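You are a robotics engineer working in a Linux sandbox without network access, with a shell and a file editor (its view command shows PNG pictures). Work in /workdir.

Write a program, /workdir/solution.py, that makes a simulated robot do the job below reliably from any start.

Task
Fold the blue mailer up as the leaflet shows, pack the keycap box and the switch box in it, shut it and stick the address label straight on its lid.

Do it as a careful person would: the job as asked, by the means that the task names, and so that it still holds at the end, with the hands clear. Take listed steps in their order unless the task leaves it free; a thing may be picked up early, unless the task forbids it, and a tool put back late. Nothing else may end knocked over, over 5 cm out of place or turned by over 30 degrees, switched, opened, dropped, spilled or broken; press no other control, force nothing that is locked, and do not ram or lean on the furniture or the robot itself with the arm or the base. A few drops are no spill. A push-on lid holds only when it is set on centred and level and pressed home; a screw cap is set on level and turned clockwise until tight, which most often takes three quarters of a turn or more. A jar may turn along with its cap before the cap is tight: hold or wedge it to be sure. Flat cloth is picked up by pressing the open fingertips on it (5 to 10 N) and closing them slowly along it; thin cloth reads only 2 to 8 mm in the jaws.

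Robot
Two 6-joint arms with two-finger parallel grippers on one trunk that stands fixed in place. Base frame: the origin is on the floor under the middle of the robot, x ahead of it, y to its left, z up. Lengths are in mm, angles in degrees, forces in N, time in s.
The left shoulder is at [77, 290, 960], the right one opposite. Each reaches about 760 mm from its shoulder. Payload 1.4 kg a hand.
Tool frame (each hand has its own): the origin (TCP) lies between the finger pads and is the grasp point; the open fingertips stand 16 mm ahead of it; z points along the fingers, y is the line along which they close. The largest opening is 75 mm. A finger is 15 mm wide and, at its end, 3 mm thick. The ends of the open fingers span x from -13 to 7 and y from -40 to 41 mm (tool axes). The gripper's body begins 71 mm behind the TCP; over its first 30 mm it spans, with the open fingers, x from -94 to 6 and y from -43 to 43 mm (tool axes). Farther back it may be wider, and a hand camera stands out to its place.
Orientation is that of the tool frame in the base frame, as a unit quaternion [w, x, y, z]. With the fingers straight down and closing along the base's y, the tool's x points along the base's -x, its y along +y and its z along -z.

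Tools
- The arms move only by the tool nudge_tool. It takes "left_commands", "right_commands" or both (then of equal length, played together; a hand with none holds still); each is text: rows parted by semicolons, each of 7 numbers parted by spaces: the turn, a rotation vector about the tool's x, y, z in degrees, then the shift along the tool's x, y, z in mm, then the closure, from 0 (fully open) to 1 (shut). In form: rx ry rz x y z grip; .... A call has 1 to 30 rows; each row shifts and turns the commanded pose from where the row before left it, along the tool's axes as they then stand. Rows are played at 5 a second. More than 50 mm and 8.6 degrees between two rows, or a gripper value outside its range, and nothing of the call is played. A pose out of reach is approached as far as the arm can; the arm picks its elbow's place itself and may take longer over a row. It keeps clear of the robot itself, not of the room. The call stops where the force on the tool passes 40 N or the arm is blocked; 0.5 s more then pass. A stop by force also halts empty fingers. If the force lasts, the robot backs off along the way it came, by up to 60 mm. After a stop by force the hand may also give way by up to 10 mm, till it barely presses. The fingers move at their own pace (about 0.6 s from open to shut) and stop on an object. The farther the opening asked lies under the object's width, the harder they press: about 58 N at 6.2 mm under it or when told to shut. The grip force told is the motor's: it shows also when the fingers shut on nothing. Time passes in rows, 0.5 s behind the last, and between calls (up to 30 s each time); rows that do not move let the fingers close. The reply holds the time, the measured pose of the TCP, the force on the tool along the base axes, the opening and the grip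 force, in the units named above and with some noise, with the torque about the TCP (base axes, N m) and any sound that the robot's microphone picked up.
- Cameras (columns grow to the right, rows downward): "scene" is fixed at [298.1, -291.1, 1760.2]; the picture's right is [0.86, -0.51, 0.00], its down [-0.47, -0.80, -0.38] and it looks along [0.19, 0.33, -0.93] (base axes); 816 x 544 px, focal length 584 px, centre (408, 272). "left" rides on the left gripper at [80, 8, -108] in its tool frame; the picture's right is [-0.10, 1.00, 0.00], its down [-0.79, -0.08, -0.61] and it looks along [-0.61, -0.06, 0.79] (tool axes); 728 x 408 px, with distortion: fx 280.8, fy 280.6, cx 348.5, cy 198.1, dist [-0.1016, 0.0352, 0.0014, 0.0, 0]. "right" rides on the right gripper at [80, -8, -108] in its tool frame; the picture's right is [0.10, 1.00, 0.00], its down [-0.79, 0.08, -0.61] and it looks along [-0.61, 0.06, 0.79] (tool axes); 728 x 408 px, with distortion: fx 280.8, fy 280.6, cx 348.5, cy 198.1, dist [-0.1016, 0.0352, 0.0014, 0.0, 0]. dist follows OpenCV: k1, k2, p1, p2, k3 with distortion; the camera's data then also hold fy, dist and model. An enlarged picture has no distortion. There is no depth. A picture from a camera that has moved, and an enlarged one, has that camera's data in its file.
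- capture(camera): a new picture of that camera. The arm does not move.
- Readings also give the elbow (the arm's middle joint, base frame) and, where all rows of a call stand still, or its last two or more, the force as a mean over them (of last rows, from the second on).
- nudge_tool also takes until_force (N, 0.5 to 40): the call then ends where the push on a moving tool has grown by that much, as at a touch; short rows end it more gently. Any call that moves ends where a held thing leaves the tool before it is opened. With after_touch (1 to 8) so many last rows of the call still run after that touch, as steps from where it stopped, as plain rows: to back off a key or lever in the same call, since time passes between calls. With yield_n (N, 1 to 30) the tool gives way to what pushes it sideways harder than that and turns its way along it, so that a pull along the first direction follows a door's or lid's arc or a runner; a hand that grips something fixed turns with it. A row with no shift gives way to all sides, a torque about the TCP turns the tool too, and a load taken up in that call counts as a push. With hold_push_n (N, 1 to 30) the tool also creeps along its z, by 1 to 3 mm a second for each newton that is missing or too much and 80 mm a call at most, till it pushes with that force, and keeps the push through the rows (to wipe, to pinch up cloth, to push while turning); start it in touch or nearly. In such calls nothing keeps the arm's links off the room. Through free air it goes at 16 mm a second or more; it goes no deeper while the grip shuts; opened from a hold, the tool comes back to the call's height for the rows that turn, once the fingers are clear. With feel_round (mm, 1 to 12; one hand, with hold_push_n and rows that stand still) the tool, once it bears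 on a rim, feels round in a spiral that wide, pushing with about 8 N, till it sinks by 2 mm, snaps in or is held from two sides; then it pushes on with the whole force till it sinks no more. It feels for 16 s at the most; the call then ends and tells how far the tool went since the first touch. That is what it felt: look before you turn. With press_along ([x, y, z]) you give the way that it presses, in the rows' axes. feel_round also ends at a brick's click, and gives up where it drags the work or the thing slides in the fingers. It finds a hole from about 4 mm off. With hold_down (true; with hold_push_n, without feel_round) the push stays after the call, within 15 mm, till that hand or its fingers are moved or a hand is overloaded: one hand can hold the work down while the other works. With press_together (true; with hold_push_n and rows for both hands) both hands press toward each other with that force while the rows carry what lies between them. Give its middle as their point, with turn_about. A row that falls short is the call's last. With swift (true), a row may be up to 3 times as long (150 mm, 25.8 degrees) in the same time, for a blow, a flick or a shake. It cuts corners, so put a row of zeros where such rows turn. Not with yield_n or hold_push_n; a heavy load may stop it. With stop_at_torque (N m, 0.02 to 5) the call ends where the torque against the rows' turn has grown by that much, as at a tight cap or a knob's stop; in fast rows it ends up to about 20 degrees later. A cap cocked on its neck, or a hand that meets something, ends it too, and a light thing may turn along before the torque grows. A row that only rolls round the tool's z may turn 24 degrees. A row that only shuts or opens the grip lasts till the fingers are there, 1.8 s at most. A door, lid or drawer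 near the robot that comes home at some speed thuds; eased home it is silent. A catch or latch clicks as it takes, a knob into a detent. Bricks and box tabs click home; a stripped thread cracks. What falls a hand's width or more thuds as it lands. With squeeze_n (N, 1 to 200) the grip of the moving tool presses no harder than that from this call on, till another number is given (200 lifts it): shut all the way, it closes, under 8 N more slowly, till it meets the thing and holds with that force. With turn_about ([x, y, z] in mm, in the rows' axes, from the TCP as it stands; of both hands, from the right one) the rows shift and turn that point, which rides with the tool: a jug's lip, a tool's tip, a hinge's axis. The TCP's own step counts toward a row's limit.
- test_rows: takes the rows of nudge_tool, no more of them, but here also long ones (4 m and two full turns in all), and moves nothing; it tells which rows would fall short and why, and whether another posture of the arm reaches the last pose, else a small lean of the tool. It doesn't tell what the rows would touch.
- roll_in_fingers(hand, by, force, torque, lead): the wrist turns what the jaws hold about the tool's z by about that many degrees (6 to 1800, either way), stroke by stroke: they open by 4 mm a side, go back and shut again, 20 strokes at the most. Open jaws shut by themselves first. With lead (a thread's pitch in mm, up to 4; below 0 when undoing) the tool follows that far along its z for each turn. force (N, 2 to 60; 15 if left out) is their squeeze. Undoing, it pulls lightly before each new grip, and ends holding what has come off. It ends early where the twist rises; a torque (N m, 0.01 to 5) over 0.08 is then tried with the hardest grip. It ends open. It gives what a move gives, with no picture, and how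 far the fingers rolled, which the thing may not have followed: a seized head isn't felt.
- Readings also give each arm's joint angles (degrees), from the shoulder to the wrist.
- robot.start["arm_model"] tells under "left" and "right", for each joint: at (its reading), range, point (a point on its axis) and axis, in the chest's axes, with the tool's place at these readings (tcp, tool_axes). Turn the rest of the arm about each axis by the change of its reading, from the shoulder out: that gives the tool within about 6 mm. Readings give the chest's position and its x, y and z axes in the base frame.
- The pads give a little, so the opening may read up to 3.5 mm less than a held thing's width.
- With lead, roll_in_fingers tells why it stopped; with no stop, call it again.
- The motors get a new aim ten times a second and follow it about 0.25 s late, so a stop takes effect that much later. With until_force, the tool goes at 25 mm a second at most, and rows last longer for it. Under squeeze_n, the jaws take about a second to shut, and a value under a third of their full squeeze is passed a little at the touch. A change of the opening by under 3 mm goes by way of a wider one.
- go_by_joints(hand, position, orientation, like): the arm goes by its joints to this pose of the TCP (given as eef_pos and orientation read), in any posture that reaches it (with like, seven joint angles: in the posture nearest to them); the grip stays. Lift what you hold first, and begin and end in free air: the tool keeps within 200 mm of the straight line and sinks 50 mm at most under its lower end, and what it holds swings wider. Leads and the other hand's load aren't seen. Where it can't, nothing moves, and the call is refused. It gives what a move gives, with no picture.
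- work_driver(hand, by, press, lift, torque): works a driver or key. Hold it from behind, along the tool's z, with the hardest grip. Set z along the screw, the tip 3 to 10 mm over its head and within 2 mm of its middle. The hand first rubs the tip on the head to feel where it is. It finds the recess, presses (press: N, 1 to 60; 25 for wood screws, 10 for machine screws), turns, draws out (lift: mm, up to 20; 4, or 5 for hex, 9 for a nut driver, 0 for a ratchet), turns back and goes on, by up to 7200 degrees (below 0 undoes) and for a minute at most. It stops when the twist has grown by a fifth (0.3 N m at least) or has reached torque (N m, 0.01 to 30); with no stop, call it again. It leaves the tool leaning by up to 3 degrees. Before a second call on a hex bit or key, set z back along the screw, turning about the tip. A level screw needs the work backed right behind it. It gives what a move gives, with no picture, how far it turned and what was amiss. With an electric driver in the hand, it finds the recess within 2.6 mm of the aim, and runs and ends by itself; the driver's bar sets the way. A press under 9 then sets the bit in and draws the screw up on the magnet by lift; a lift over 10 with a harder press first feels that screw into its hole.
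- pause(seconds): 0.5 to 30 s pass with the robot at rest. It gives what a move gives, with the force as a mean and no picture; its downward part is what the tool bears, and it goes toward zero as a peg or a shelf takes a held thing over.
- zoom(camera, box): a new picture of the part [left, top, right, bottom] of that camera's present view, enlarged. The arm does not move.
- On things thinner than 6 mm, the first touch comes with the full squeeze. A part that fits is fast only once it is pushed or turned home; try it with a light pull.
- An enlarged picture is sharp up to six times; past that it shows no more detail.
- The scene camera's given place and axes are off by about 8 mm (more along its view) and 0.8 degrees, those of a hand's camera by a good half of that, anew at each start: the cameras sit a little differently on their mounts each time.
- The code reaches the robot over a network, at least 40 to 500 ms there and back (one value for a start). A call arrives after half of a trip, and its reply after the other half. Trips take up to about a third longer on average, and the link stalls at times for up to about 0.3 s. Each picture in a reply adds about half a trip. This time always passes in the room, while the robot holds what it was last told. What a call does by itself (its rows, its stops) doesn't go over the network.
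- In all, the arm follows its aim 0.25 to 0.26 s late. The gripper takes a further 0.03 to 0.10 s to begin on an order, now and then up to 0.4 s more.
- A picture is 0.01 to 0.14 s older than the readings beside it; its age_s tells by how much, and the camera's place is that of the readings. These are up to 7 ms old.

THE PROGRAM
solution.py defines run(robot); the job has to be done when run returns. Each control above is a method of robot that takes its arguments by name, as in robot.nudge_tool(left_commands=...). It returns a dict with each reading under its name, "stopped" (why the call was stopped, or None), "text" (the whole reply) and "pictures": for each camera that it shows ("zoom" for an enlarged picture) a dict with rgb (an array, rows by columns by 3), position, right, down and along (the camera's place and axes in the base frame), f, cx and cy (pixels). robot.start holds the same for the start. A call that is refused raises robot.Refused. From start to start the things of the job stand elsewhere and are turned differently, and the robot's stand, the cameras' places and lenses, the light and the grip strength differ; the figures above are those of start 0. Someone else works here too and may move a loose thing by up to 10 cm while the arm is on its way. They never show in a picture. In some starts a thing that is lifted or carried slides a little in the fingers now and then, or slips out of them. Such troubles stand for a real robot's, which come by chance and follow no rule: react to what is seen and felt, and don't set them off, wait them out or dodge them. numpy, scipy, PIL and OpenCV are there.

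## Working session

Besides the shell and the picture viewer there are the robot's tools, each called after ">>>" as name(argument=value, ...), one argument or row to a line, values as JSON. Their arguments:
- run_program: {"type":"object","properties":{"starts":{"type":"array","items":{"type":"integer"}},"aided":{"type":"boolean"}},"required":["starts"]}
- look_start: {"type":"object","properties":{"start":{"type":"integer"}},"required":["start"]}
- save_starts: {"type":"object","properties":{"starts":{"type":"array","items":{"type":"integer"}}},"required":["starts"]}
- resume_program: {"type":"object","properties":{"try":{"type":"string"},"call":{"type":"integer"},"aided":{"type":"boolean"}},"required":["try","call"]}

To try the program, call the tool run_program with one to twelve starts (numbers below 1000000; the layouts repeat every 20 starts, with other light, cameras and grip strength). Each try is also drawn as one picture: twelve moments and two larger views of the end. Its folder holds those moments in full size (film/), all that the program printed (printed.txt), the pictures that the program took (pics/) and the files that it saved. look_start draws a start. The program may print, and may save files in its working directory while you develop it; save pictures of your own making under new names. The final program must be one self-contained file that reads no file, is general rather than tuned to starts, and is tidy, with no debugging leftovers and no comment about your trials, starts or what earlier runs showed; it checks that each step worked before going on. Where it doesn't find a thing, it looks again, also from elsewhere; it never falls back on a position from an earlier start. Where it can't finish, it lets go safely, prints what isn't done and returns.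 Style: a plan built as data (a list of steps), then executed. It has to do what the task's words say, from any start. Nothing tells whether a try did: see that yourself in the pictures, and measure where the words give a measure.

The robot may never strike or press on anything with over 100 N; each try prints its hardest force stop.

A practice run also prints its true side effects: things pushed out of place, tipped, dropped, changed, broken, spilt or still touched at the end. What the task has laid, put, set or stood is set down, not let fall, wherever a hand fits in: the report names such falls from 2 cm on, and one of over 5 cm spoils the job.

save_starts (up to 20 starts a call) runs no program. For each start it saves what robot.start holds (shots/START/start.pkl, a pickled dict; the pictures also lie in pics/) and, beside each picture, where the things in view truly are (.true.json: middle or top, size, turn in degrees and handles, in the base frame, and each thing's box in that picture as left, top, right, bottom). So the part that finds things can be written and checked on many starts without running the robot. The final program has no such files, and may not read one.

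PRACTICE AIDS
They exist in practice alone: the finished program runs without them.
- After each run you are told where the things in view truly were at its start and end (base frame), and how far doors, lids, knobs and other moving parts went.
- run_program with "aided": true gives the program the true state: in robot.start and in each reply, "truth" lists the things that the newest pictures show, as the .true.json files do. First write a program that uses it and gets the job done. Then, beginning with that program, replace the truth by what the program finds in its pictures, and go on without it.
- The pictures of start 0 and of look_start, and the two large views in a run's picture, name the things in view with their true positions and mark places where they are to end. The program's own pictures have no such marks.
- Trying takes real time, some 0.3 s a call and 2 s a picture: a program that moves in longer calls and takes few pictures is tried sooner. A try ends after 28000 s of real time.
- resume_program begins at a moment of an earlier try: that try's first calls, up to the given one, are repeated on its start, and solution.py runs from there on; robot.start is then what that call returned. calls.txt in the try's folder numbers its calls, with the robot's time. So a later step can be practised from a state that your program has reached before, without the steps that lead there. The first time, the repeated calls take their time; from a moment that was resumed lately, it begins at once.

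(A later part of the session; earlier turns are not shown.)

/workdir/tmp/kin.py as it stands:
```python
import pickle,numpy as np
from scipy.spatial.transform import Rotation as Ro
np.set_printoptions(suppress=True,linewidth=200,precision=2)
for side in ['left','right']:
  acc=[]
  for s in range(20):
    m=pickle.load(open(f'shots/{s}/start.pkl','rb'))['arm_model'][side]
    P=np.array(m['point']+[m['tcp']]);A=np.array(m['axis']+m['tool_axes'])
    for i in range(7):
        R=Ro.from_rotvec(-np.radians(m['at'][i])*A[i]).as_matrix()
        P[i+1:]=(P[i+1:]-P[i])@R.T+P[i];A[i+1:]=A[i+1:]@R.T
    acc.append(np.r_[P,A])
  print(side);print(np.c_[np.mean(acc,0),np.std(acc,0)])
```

View /workdir/tmp/a.png

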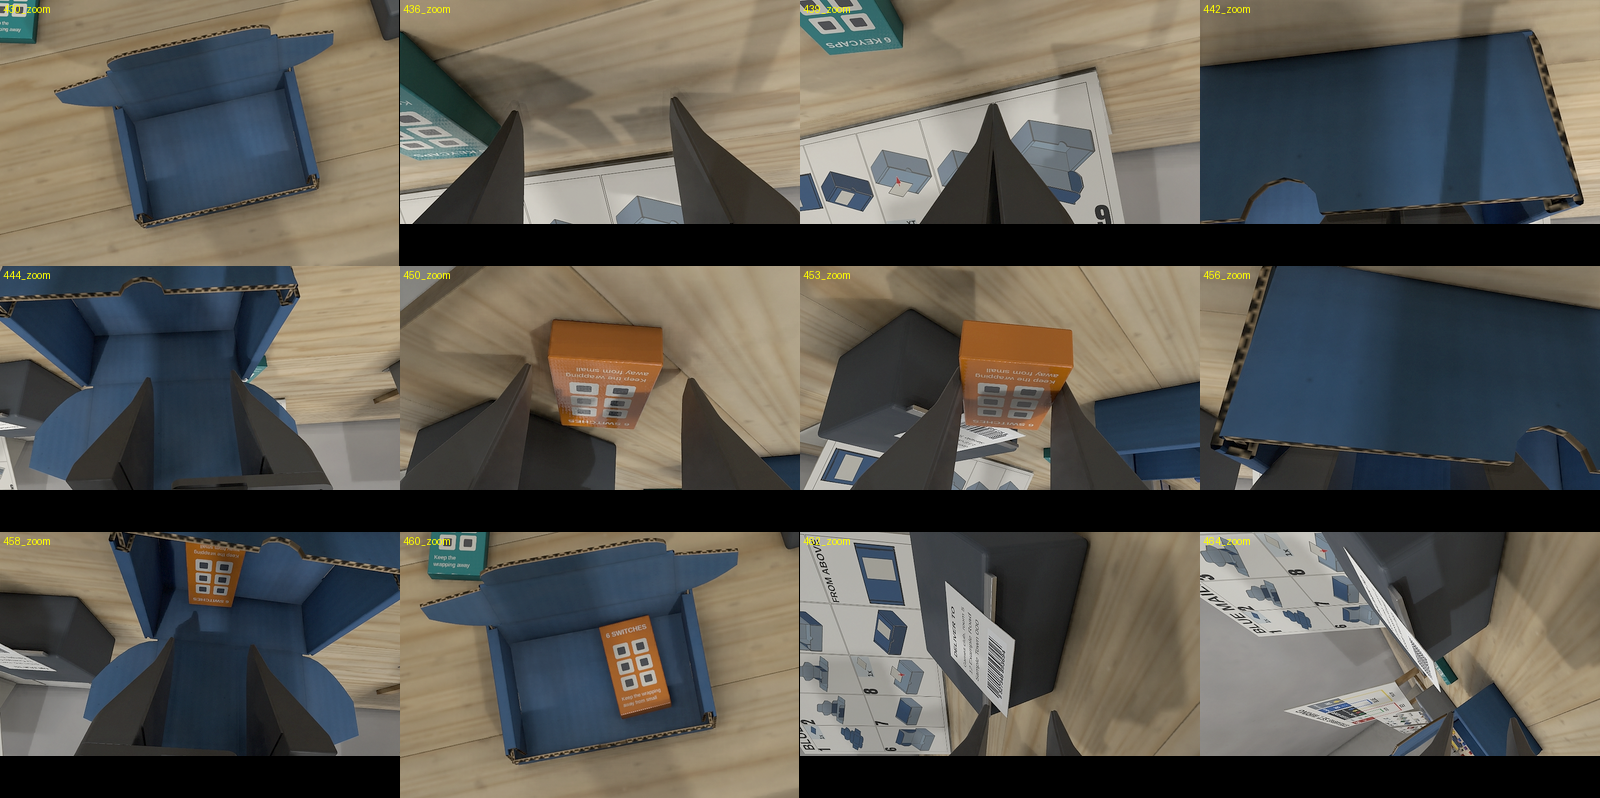

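```bash
cd /workdir && ls && ls src tmp && wc -l src/* && cat src/kin.py src/model.py src/vision.py src/find.py
```

```text
__pycache__
last
mk
pics
runs
shots
solution.py
src
start0
tmp
src:
ORDER
belief.py
find.py
job.py
kin.py
model.py
motion.py
room.py
strokes.py
vision.py

tmp:
a.png
a10.py
a11.py
a2.py
a3.py
a4.py
a5.py
a6.py
a7.py
a8.py
a9.py
b.png
cal.pkl
dev.py
e1.py
e10.py
e11.py
e12.py
e13.py
e14.py
e15.py
e16.py
e17.py
e18.py
e19.py
e2.py
e20.py
e21.py
e22.py
e23.py
e24.py
e25.py
e26.py
e27.py
e28.py
e29.py
e3.py
e4.py
e5.py
e6.py
e7.py
e8.py
e9.py
g1.py
g2.py
geo.py
geo2.py
kin.py
lib.py
m0.png
m1.png
m2.png
m3.png
m4.png
mont.py
off.py
p1.py
p2.py
p3.py
plans.py
rect.png
rect.py
t.py
    1 src/ORDER
  124 src/belief.py
   48 src/find.py
   45 src/job.py
  112 src/kin.py
   67 src/model.py
  206 src/motion.py
   84 src/room.py
   29 src/strokes.py
  133 src/vision.py
  849 total
import re

import numpy as np
import cv2
from scipy.optimize import least_squares
from scipy.spatial.distance import cdist
from scipy.spatial.transform import Rotation

# ---------------------------------------------------------------- poses

def unit(v):
    v = np.asarray(v, float)
    return v / np.linalg.norm(v)


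def rot(rotvec_deg):
    return cv2.Rodrigues(np.radians(np.asarray(rotvec_deg, float)))[0]


def rotvec(R):
    return np.degrees(Rotation.from_matrix(R).as_rotvec())


def pose(R=np.eye(3), p=(0, 0, 0)):
    T = np.eye(4)
    T[:3, :3], T[:3, 3] = R, p
    return T


def inv(T):
    return pose(T[:3, :3].T, -T[:3, :3].T @ T[:3, 3])


def apply(T, points):
    return np.asarray(points, float) @ T[:3, :3].T + T[:3, 3]


def hinge(point, axis, degrees):
    """The turn about a line, as a pose."""
    R = rot(np.asarray(axis, float) * degrees)
    return pose(R, np.asarray(point, float) - R @ point)


def blend(A, B, s):
    turn = rot(s * rotvec(A[:3, :3].T @ B[:3, :3]))
    return pose(A[:3, :3] @ turn, (1 - s) * A[:3, 3] + s * B[:3, 3])


def wrap(degrees, period=360.0):
    return (degrees + period / 2) % period - period / 2


# ---------------------------------------------------------------- arm kinematics

SIGN = {"left": 1, "right": -1}
OTHER = {"left": "right", "right": "left"}
JOINT_RANGE = np.array([[-148, 173], [-88, 118], [2, 175], [-88, 88], [2, 178], [-118, 118]], float)
CHEST_Z = 960.0


def chain(side):
    """Joint points, joint axes and the tool pose with all six joints at zero."""
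    s = SIGN[side]
    points = np.array([[60, 300, 0], [80, 300, 0], [80, 300, 264], [20, 300, 509], [20, 300, 583], [20, 300, 583]], float)
    axes = np.array([[0, 0, -s], [0, 1, 0], [0, 1, 0], [0, 1, 0], [-s, 0, 0], [0, 1, 0]], float)
    tool = pose(np.array([[1, 0, 0], [0, 0, s], [0, -s, 0]], float).T, (64, 133.7 * s, 583 + CHEST_Z))
    return points * (1, s, 1) + (0, 0, CHEST_Z), axes, tool


CHAIN = {side: chain(side) for side in SIGN}


def forward(side, q):
    """The tool pose, the joint points and the joint axes at joint angles q."""
    points, axes, tool = CHAIN[side]
    T, at, along = np.eye(4), [], []
    for point, axis, angle in zip(points, axes, q):
        at.append(apply(T, point))
        along.append(T[:3, :3] @ axis)
        T = T @ hinge(point, axis, angle)
    return T @ tool, np.array(at), np.array(along)


def inverse(side, T):
    """Joint angles for a tool pose, and the least room to a joint's limit in degrees (below 0: out of reach)."""
    s = SIGN[side]
    x, z = T[:3, 0], T[:3, 2]
    wrist = T[:3, 3] - 44 * x - 166.3 * z - (60, 300 * s, CHEST_Z)
    bearing = np.arctan2(wrist[1], wrist[0])
    out = np.array([np.cos(bearing), np.sin(bearing), 0])
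    across = np.array([-out[1], out[0], 0])
    pitch = np.arctan2(z @ out, z[2]) % (2 * np.pi)
    r, h = wrist @ out - 20 - 74 * np.sin(pitch), wrist[2] - 74 * np.cos(pitch)
    upper, fore, kink = 264.0, np.hypot(60, 245), np.arctan2(60, 245)
    cosine = (r * r + h * h - upper ** 2 - fore ** 2) / (2 * upper * fore)
    bend = np.arccos(np.clip(cosine, -1, 1))
    shoulder = np.arctan2(r, h) - np.arctan2(fore * np.sin(bend), upper + fore * np.cos(bend))
    x0 = out * np.cos(pitch) - np.array([0, 0, np.sin(pitch)])
    roll = np.arctan2(np.cross(x0, x) @ z, x0 @ x)
    q = np.degrees([-s * bearing, shoulder, bend + kink, pitch - shoulder - bend - kink,
                    np.arccos(np.clip(-s * (z @ across), -1, 1)), -s * roll])
    stretch = np.degrees(bend) - 12 if cosine < 1 else -12 - 100 * (cosine - 1)
    return q, min(stretch, (q - JOINT_RANGE[:, 0]).min(), (JOINT_RANGE[:, 1] - q).min())


def read_pose(reply, side):
    w, x, y, z = reply[side + "_orientation"]
    return pose(Rotation.from_quat([x, y, z, w]).as_matrix(), reply[side + "_eef_pos"])


def read_joints(reply, side):
    return np.delete(np.array(reply[side + "_joint angles"], float), 2)


# ---------------------------------------------------------------- the mailer's cut
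# Mailer frame: origin in the middle of the floor panel, x to the right, y to the back, z up.

CARD = 2.9


def both_halves(right_half):
    return right_half + [(-x, y) for x, y in right_half[::-1]]


def make_panels():
    """name: (parent, hinge point, hinge axis, outline), all as in the flat blank."""
    notch = [(10.5 * np.sin(a), -107.1 + 10.5 * np.cos(a)) for a in np.radians([12, 38, 64, 90])]
    corner = [(43.2 + 21 * np.cos(a), 233.7 + 21 * np.sin(a)) for a in np.radians([0, 22.5, 45, 67.5, 90])]
    panels = {
        "floor": (None, None, None, both_halves([(80.25, -50.5), (80.25, 50.5)])),
        "front": ("floor", (0, -50.5, 0), (-1, 0, 0), both_halves(notch + [(76.85, -107.1), (76.85, -50.5)])),
        "back": ("floor", (0, 50.5, 0), (1, 0, 0), both_halves([(76.85, 50.5), (76.85, 107.3)])),
        "lid": ("back", (0, 107.3, 0), (1, 0, 0), both_halves([(69.3, 107.3), (69.3, 204.7)])),
        "tuck": ("lid", (0, 204.7, 0), (1, 0, 0), both_halves([(64.2, 204.7)] + corner)),
    }
    ear = [(76.85, 53.4), (118.6, 53.4), (122.6, 57.5), (122.6, 88.6), (97.5, 103.2), (76.85, 104.4)]
    sided = {
        "front ear": ("front", 76.85, [(x, -y) for x, y in ear[::-1]]),
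        "back ear": ("back", 76.85, ear),
        "wing": ("lid", 69.1, [(69.1, 109.5), (76.8, 110.6), (82.4, 113.1), (91.5, 119.2), (100, 127.5),
                               (110.3, 140.5), (116, 150.4), (116, 180.9), (69.1, 197.8)]),
        "outer": ("floor", 80.25, [(80.25, -50.5), (85, -51.9), (137.3, -51.9), (137.3, 51.9), (85, 51.9), (80.25, 50.5)]),
        "top": ("outer", 137.3, [(137.3, -47.7), (144.05, -47.7), (144.05, 47.7), (137.3, 47.7)]),
        "inner": ("top", 144.05, [(144.05, -47.7), (197.9, -44.5), (197.9, -10.3), (200.9, -7.7),
                                  (200.9, 7.7), (197.9, 10.3), (197.9, 44.5), (144.05, 47.7)]),
    }
    for side, s in (("left", -1), ("right", 1)):
        for name, (parent, x, outline) in sided.items():
            parent = f"{side} {parent}" if parent in sided else parent
            panels[f"{side} {name}"] = (parent, (s * x, 0, 0), (0, -s, 0), [(s * u, v) for u, v in outline[::s]])
    return panels


PANELS = make_panels()
SLOTS = [[(s * x, y) for x, y in [(71, -10.8), (71, 10.8), (75.8, 10.8), (75.8, -10.8)][::s]] for s in (-1, 1)]


def panel_poses(angles):
    """For each panel, the pose that takes its flat points to their folded place."""
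    poses = {}
    for name, (parent, point, axis, _) in PANELS.items():
        poses[name] = poses[parent] @ hinge(point, axis, angles.get(name, 0.0)) if parent else np.eye(4)
    return poses


def edge_samples(outlines, step=5.0):
    """Points on the upper and lower edges of anticlockwise outlines, and the edges' directions."""
    points, tangents = [], []
    for outline in outlines:
        for a, b in zip(np.array(outline), np.roll(outline, -1, axis=0)):
            count = max(1, round(np.linalg.norm(b - a) / step))
            for s in (np.arange(count) + 0.5) / count:
                for z in (-CARD / 2, CARD / 2):
                    points.append([*(a + s * (b - a)), z])
                    tangents.append([*unit(b - a), 0])
    return np.array(points), np.array(tangents)


EDGES = {name: edge_samples([panel[3]]) for name, panel in PANELS.items()}


# ---------------------------------------------------------------- pictures

class View:
    """A picture with its lens; points are given in the camera's own frame."""

    def __init__(self, picture):
        self.rgb = np.asarray(picture["rgb"], np.float32)
        self.told = pose(Rotation.from_matrix(np.c_[picture["right"], picture["down"], picture["along"]]).as_matrix(),
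                         picture["position"])
        self.focal = np.array([picture["f"], picture.get("fy", picture["f"])])
        self.centre = np.array([picture["cx"], picture["cy"]]) - 0.5
        self.dist = np.asarray(picture.get("dist", np.zeros(5)), float)
        self.size = np.array(self.rgb.shape[1::-1])

    def project(self, points):
        points = np.asarray(points, float)
        xy = np.clip(points[..., :2] / np.maximum(points[..., 2:], 1.0), -3, 3)
        x, y = xy[..., 0], xy[..., 1]
        k1, k2, p1, p2, k3 = self.dist
        r2 = np.minimum(x * x + y * y, 3.5)
        radial = 1 + r2 * (k1 + r2 * (k2 + r2 * k3))
        bent = np.stack([x * radial + 2 * p1 * x * y + p2 * (r2 + 2 * x * x),
                         y * radial + 2 * p2 * x * y + p1 * (r2 + 2 * y * y)], -1)
        return bent * self.focal + self.centre

    def holds(self, pixels, margin=2):
        return ((pixels > margin) & (pixels < self.size - 1 - margin)).all(-1)

    def sample(self, pixels, image=None):
        pixels = pixels.astype(np.float32)
        return cv2.remap(self.rgb if image is None else image, pixels[..., 0], pixels[..., 1], cv2.INTER_LINEAR)


def chroma(rgb):
    """Logarithms of blue over red and of blue over green."""
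    logs = np.log(rgb + 4.0)
    return logs[..., 2] - logs[..., 0], logs[..., 2] - logs[..., 1]


def is_blue(rgb):
    over_red, over_green = chroma(rgb)
    return (over_red > 0.42) & (over_green > 0.17)


def is_wood(rgb):
    over_red, over_green = chroma(rgb)
    return (over_red < -0.2) & (over_red > -1.1) & (over_green < -0.13)


def outline_points(view, T, angles, parts):
    """The model's edge samples that lie on its silhouette: panels' indices, pixels and outward normals."""
    poses = {name: T @ P for name, P in panel_poses(angles).items()}
    mask = np.zeros(view.size[::-1], np.uint8)
    pixels = {name: view.project(apply(poses[name], EDGES[name][0])) for name in PANELS}
    for ring in pixels.values():
        for face in (ring[::2], ring[1::2], (ring[::2] + ring[1::2]) / 2):
            cv2.fillPoly(mask, [np.round(face * 8).astype(np.int32)], 255, shift=3)
    chosen, places, normals = {}, [], []
    for name in parts:
        points, tangents = EDGES[name]
        here = pixels[name]
        along = view.project(apply(poses[name], points + tangents)) - here
        normal = along[:, ::-1] * (1, -1) / np.maximum(np.linalg.norm(along, axis=1, keepdims=True), 1e-6)
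        ahead, behind = (view.sample(here[:, None] + normal[:, None] * np.array([[2.0], [3.5], [5.0]]) * s, mask).max(1) > 60
                         for s in (1, -1))
        normal[ahead] *= -1
        twin = here.reshape(-1, 2, 2)[:, ::-1].reshape(-1, 2)
        keep = (ahead != behind) & (((here - twin) * normal).sum(1) >= 0) & view.holds(here)
        chosen[name] = np.flatnonzero(keep)
        places.append(here[keep])
        normals.append(normal[keep])
    return chosen, np.concatenate(places), np.concatenate(normals)


def find_edges(view, pixels, normals, reach):
    """How far along each normal the nearest step from blue card to the table lies; nan where there is none."""
    steps = np.arange(-reach - 4, reach + 4.1, 0.5)
    line = view.sample(pixels[:, None] + steps[:, None] * normals[:, None])
    blue, wood, red = is_blue(line), is_wood(line), line[..., 0]
    count = len(steps) - 16
    part = lambda values, shift: values[:, 8 + shift:8 + shift + count]
    slope = lambda shift: part(red, shift + 2) - part(red, shift - 2)
    low, mid, high = slope(-1), slope(0), slope(1)
    good = ((part(blue, -8) | part(blue, -5)) & (part(wood, 8) | part(wood, 5)) & (mid >= low) & (mid > high)
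            & (mid > 0.3 * (part(red, 7) - part(red, -7))) & (mid > 8))
    shifts = steps[8:8 + count] + 0.25 * (high - low) / np.maximum(2 * mid - low - high, 1e-3)
    best = np.where(good, np.abs(shifts), np.inf).argmin(1)
    rows = np.arange(len(pixels))
    return np.where(good[rows, best], shifts[rows, best], np.nan)


def fit_outline(views, model, sigma, parts=tuple(PANELS), reaches=(40, 25, 14, 8, 4, 3), start=None):
    """Fit parameters with zero-mean priors of spread sigma, so that the model's silhouette meets the pictures'.

    model(x) gives the mailer's pose in each camera and the creases' angles.
    Returns x, its covariance, and for each panel how many of its silhouette points fit and how many there are.
    """
    sigma = np.asarray(sigma, float)
    x = np.zeros(len(sigma)) if start is None else np.array(start, float)
    for reach in reaches:
        cameras, angles = model(x)
        marks = []
        for view, T in zip(views, cameras):
            chosen, pixels, normals = outline_points(view, T, angles, parts)
            shifts = find_edges(view, pixels, normals, reach) if len(pixels) else np.zeros(0)
            marks.append((chosen, pixels + shifts[:, None] * normals, normals))

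        def misses(x):
            cameras, angles = model(x)
            poses, out = panel_poses(angles), []
            for view, T, (chosen, targets, normals) in zip(views, cameras, marks):
                points = np.concatenate([apply(T @ poses[name], EDGES[name][0][i]) for name, i in chosen.items()])
                out.append(((view.project(points) - targets) * normals).sum(1))
            return np.nan_to_num(np.concatenate(out), nan=1e3)

        miss = misses(x)
        J = np.stack([(misses(x + 0.01 * e) - miss) / 0.01 for e in np.eye(len(x))], 1)
        dx = np.zeros(len(x))
        for scale in np.array([1, 0.6, 0.4, 0.3, 0.25, 0.25]) * reach:
            weight = 1 / (1 + ((miss + J @ dx) / scale) ** 2) ** 2 / (2 * scale) ** 2
            H = J.T @ (J * weight[:, None]) + np.diag(sigma ** -2)
            dx = -np.linalg.solve(H, J.T @ (weight * miss) + x / sigma ** 2)
        x = x + dx
    fits = np.abs(misses(x)) < 1.5
    owner = np.array([name for chosen, _, _ in marks for name, i in chosen.items() for _ in i], str)
    return x, np.linalg.inv(H), {name: (int(fits[owner == name].sum()), int((owner == name).sum())) for name in parts}


def twist(x):
    """A small pose from a shift and a rotation vector."""
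    return pose(rot(x[3:6]), x[:3])


def plan_view(view, camera, z, centre, half, cell):
    """The picture redrawn on the level plane z: the image (rows along x, columns along y) and its points."""
    x, y = np.meshgrid(*(np.arange(c - h, c + h, cell) for c, h in zip(centre, half)), indexing="ij")
    points = np.stack([x, y, np.full_like(x, z)], -1)
    local = apply(inv(camera), points)
    pixels = view.project(local)
    pixels[local[..., 2] < 0.45 * np.linalg.norm(local, axis=-1)] = -10
    return view.sample(pixels), points


def find_blank(view, camera):
    """Search the table for the flat blank: its x, y and yaw, and how well it matches (1 is perfect)."""
    cell, size = 5.0, 59
    image, points = plan_view(view, camera, TABLE_Z + CARD, (420.0, 0.0), (600, 620), cell)
    evidence = is_blue(image).astype(np.float32) - is_wood(image)
    best = (-1, None)
    for yaw in range(-180, 180, 3):
        shape = np.zeros((2 * size + 1, 2 * size + 1), np.float32)
        for panel in PANELS.values():
            outline = np.array(panel[3]) @ rot((0, 0, yaw))[:2, :2].T / cell + size
            cv2.fillPoly(shape, [np.round(outline[:, ::-1]).astype(np.int32)], 1.0)
        shape = 2 * shape - cv2.dilate(shape, np.ones((7, 7)))
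        match = cv2.matchTemplate(evidence, shape / np.abs(shape).sum(), cv2.TM_CCORR)
        row, column = np.unravel_index(match.argmax(), match.shape)
        best = max(best, (match.max(), (*points[row + size, column + size, :2], yaw)))
    return np.array(best[1]), best[0]


def find_fingertip(view, near, up):
    """The pixel of a dark fingertip's apex in front of blue card, near a guess; None if it isn't plain."""
    scale = view.focal[0] / 150
    across = np.array([-up[1], up[0]])
    along, aside = np.arange(-22, 14, 0.1), np.arange(-18, 18, 0.1)
    pixels = near + scale * (along[:, None, None] * up + aside[None, :, None] * across)
    patch = cv2.GaussianBlur(view.sample(pixels), (0, 0), 1.5)
    blueness = patch[..., 2] - patch[..., 0]
    finger = chroma(patch)[0] < 0.62 * np.median(chroma(patch[-100:])[0])
    _, blobs = cv2.connectedComponents(cv2.morphologyEx(finger.astype(np.uint8), cv2.MORPH_OPEN, np.ones((7, 7))))
    roots = blobs[0][blobs[0] > 0]
    if not len(roots) or np.median(blueness[-100:]) < 15:
        return None
    rows, columns = np.nonzero(blobs == np.bincount(roots).argmax())
    end = rows > rows.max() - 15
    if rows.max() > len(along) - 10 or np.ptp(columns[end]) > 50:
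        return None
    return pixels[rows.max(), int(round(columns[end].mean()))]
```

```bash
cd /workdir && cat src/belief.py src/room.py
```

```text
# ---------------------------------------------------------------- what is known of the robot and the mailer

TABLE_Z = 740.0
CREASES = [name for name in PANELS if name != "floor"]
LINK_MASSES = (1.2, 0.9, 0.45, 0.4, 0.6)


def gravity_torque(side, q):
    T, at, along = forward(side, q)
    places = np.array([(at[1] + at[2]) / 2, (at[2] + at[3]) / 2, (at[3] + at[4]) / 2, at[4], apply(T, (-44, 0, -90))])
    weights = np.outer(LINK_MASSES, (0, 0, -9.81e-3))
    return np.array([0.0] + [np.cross(places[j - 1:] - at[j], weights[j - 1:]).sum(0) @ along[j] for j in range(1, 6)])


class Belief:
    """A Kalman filter over the errors of the arms and cameras, the mailer's place and its creases' angles."""

    def __init__(self):
        blocks = {"scene": ([0] * 6, [9, 9, 12, 0.8, 0.8, 0.8]), "mailer": ([0] * 3, [30, 30, 6])}
        blocks.update({name: ([0], [0.05]) for name in CREASES + ["tipped"]})
        for side in SIGN:
            blocks[side + " offset"] = ([0] * 6, [1.2, 1.2, 1.2, 2, 2, 2])
            blocks[side + " sag"] = ([0, 0.05, 0.25, 0.2, 0, 0], [0.01, 0.1, 0.2, 0.5, 0.5, 0.01])
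            blocks[side + " base"] = ([0] * 6, [5, 5, 4, 0.4, 0.4, 0.1])
            blocks[side + " mount"] = ([0] * 6, [4, 4, 6, 0.4, 0.4, 0.4])
        ends = np.cumsum([len(mean) for mean, _ in blocks.values()])
        self.index = {name: np.arange(end - len(blocks[name][0]), end) for name, end in zip(blocks, ends)}
        self.x = np.concatenate([mean for mean, _ in blocks.values()]).astype(float)
        self.P = np.diag(np.concatenate([spread for _, spread in blocks.values()]) ** 2)

    def get(self, name, x=None):
        return (self.x if x is None else x)[self.index[name]]

    def expect(self, name, mean, spread):
        """Forget what was known of a block and put this guess in its place."""
        i = self.index[name]
        self.x[i] = mean
        self.P[i, :] = self.P[:, i] = 0
        self.P[i, i] = np.square(spread)

    def loosen(self, name, spread):
        i = self.index[name]
        self.P[i, i] += np.square(spread)

    def spread(self, name):
        return np.sqrt(self.P[self.index[name], self.index[name]])

    def frame(self, x=None):
        """The pose of the mailer's floor when it lies on the table."""
        px, py, yaw = self.get("mailer", x)
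        return pose(rot((0, 0, yaw)), (px, py, TABLE_Z + CARD / 2))

    def mailer(self, x=None):
        """The pose of the floor, which may be tipped up about its back edge."""
        return self.frame(x) @ hinge(*PANELS["back"][1:3], -self.get("tipped", x)[0])

    def angles(self, x=None):
        return {name: self.get(name, x)[0] for name in CREASES}

    def base(self, side, x=None):
        foot = pose(p=CHAIN[side][0][0])
        return foot @ twist(self.get(side + " base", x)) @ inv(foot)

    def bend(self, side, torque, x=None):
        return self.get(side + " offset", x) + self.get(side + " sag", x) * torque

    def tool(self, side, q, x=None, torque=None):
        """The true tool pose at the joint readings q."""
        torque = gravity_torque(side, q) if torque is None else torque
        return self.base(side, x) @ forward(side, q + self.bend(side, torque, x))[0]

    def joints(self, side, T):
        """The joint readings at which the tool truly is at T."""
        q = inverse(side, inv(self.base(side)) @ T)[0]
        return q - self.bend(side, gravity_torque(side, q))

    def camera(self, name, view, q=None):
        """A function from the state to the true pose of the camera that took a picture."""
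        if name == "scene":
            return lambda x=None: view.told @ twist(self.get("scene", x))
        mount, torque = inv(forward(name, q)[0]) @ view.told, gravity_torque(name, q)
        return lambda x=None: self.tool(name, q, x, torque) @ mount @ twist(self.get(name + " mount", x))

    def jacobian(self, measure):
        here = measure(self.x)
        return np.stack([(measure(self.x + 0.01 * e) - here) / 0.01 for e in np.eye(len(self.x))], 1)

    def observe(self, miss, noise):
        """Take in that miss(state) is zero but for noise."""
        H = self.jacobian(miss)
        gain = self.P @ H.T @ np.linalg.inv(H @ self.P @ H.T + np.eye(len(H)) * noise ** 2)
        self.x = self.x - gain @ miss(self.x)
        self.P = self.P - gain @ H @ self.P

    def see_mailer(self, name, view, q=None, parts=tuple(PANELS), least=25):
        """Fit the mailer to a picture and take the fit in if enough of its outline was found."""
        camera = self.camera(name, view, q)
        T = inv(camera()) @ self.mailer()
        creases = np.concatenate([self.index[crease] for crease in CREASES])

        def measure(x):
            D = inv(T) @ inv(camera(x)) @ self.mailer(x)
            return np.r_[D[:3, 3], rotvec(D[:3, :3]), (x - self.x)[creases]]

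        H = self.jacobian(measure)
        play = [0.2] * 3 + [0.1] * 3 if name == "scene" else [0.6] * 3 + [0.2] * 3
        S = H @ self.P @ H.T + np.diag(np.square(play + [0.02] * len(CREASES)))
        L = np.linalg.cholesky(S)

        def model(u):
            y = L @ u
            return [T @ twist(y)], dict(zip(CREASES, self.x[creases] + y[6:]))

        doubt = 2.5 * np.sqrt(np.diag(S)).max() * view.focal[0] / np.linalg.norm(T[:3, 3])
        reaches = [reach for reach in (60, 45, 32, 22, 14, 8) if reach < 1.5 * doubt] + [5, 3]
        u, cov, score = fit_outline([view], model, np.ones(len(S)), parts, reaches)
        if sum(found for found, _ in score.values()) >= least:
            gain = self.P @ H.T @ np.linalg.inv(S)
            self.x = self.x + gain @ L @ u
            self.P = self.P - gain @ (S - L @ cov @ L.T) @ gain.T
            self.P = (self.P + self.P.T) / 2
        return score


# ---------------------------------------------------------------- keeping clear

class Block:
    """A box-shaped thing: the pose of its middle and its size."""

    def __init__(self, T, size):
        self.T, self.size = T, np.asarray(size, float)

    def distance(self, points):
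        beyond = np.abs(apply(inv(self.T), points)) - self.size / 2
        return np.linalg.norm(np.maximum(beyond, 0), axis=-1) + np.minimum(beyond.max(-1), 0)


TABLE = Block(pose(p=(500, 0, TABLE_Z - 100)), (2000, 2000, 200))
TRUNK = [Block(pose(p=(0, 0, 840)), (322, 800, 120)), Block(pose(p=(-40, 0, 1300)), (90, 90, 900))]


def panel_blocks(T, angles):
    blocks = []
    for name, P in panel_poses(angles).items():
        low, high = np.min(PANELS[name][3], 0), np.max(PANELS[name][3], 0)
        blocks.append(Block(T @ P @ pose(p=(*(low + high) / 2, 0)), (*(high - low), CARD)))
    return blocks


def make_hand():
    """Balls that fill the hand: x, y, z, radius, and the way they move as the jaws open."""
    finger = [(2, -6, 2, 2), (10, -14, 2, 3), (19, -22, 2.5, 4), (28, -30, 3.3, 4), (37, -38, 5, 4), (47, -47, 7.5, 4), (64, -88, 11.5, 5)]
    balls = [(x, s * r, 16 - back, r, s) for back, end, r, count in finger for x in np.linspace(end + r, 6 - r, count) for s in (-1, 1)]
    balls += [(x, y, z, 14, 0) for x in (-82, -57, -31, -6) for y in (-31, 0, 31) for z in (-72, -90)]
    balls += [(x, 0, -104, 10, 0) for x in (20, 40, 60)] + [(81, 0, -109, 21, 0)] + [(-44, 0, z, 31, 0) for z in (-115, -140, -166)]
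    return np.array(balls, float)


HAND = make_hand()
RADII = np.r_[HAND[:, 3], 54, 37, 34, [35] * 7]


def arm_balls(side, q, opening):
    """The middles of the balls that fill a hand, its wrist and its forearm."""
    T, at, along = forward(side, q)
    fore, out = unit(at[3] - at[2]), along[4] * SIGN[side]
    hand_balls = apply(T, HAND[:, :3] + np.outer(HAND[:, 4], (0, opening / 2, 0)))
    wrist = [at[3], at[4] + 61 * out, at[3] + 0.18 * (at[4] - at[3]) + 36 * out]
    return np.r_[hand_balls, wrist, at[3] + np.outer(np.arange(40, 221, 30), 0.14 * np.cross(fore, along[2]) - fore)]


def clearance(balls, blocks, other=None):
    """The least gap from an arm's balls to the blocks and to the other arm's balls."""
    gaps = [(block.distance(balls) - RADII).min(-1) for block in blocks]
    if other is not None:
        gaps.append(((cdist(balls.reshape(-1, 3), other) - RADII).min(-1).reshape(balls.shape[:-1]) - RADII).min(-1) - 10)
    return np.min(gaps, 0)


def route(side, start, end, openings, blocks, other):
    """Joint angles to pass on a clear way from start to end; None if no such way is found."""
    gap = lambda q: min(clearance(arm_balls(side, q, opening), blocks, other) for opening in openings)
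    least = min(gap(start), gap(end), 18) - 3

    def clear(a, b):
        shares = np.linspace(0, 1, int(np.abs(b - a).max() / 2.5) + 2)
        ways = ([arm_balls(side, a + s * (b - a), opening) for s in part for opening in openings] for part in (shares[::4], shares))
        return all(clearance(np.array(way), blocks, other).min() > least for way in ways)

    if clear(start, end):
        return [end]
    random = np.random.default_rng(0)
    trees = [[start]], [[end]]
    for attempt in range(400):
        grown, far = trees[attempt % 2], trees[1 - attempt % 2]
        branch, spread = grown[random.integers(len(grown))], min(25 + attempt, 90)
        T = blend(forward(side, branch[-1])[0], forward(side, far[0][0])[0], max(0, random.uniform(-0.5, 0.6)))
        shift = spread * (random.normal(size=3) * 0.8 + (-0.2, 0.5 * SIGN[side], 0.9))
        q, margin = inverse(side, pose(p=shift) @ T @ pose(rot(random.normal(size=3) * spread / 8)))
        if margin < 5 or gap(q) < least + 8 or not clear(branch[-1], q):
            continue
        grown.append(branch + [q])
        for meeting in sorted(far, key=lambda way: np.abs(way[-1] - q).max() + 15 * len(way))[:3]:
            if clear(q, meeting[-1]):
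                return (grown[-1] + meeting[::-1])[::1 - 2 * (attempt % 2)][1:]
    return None
```

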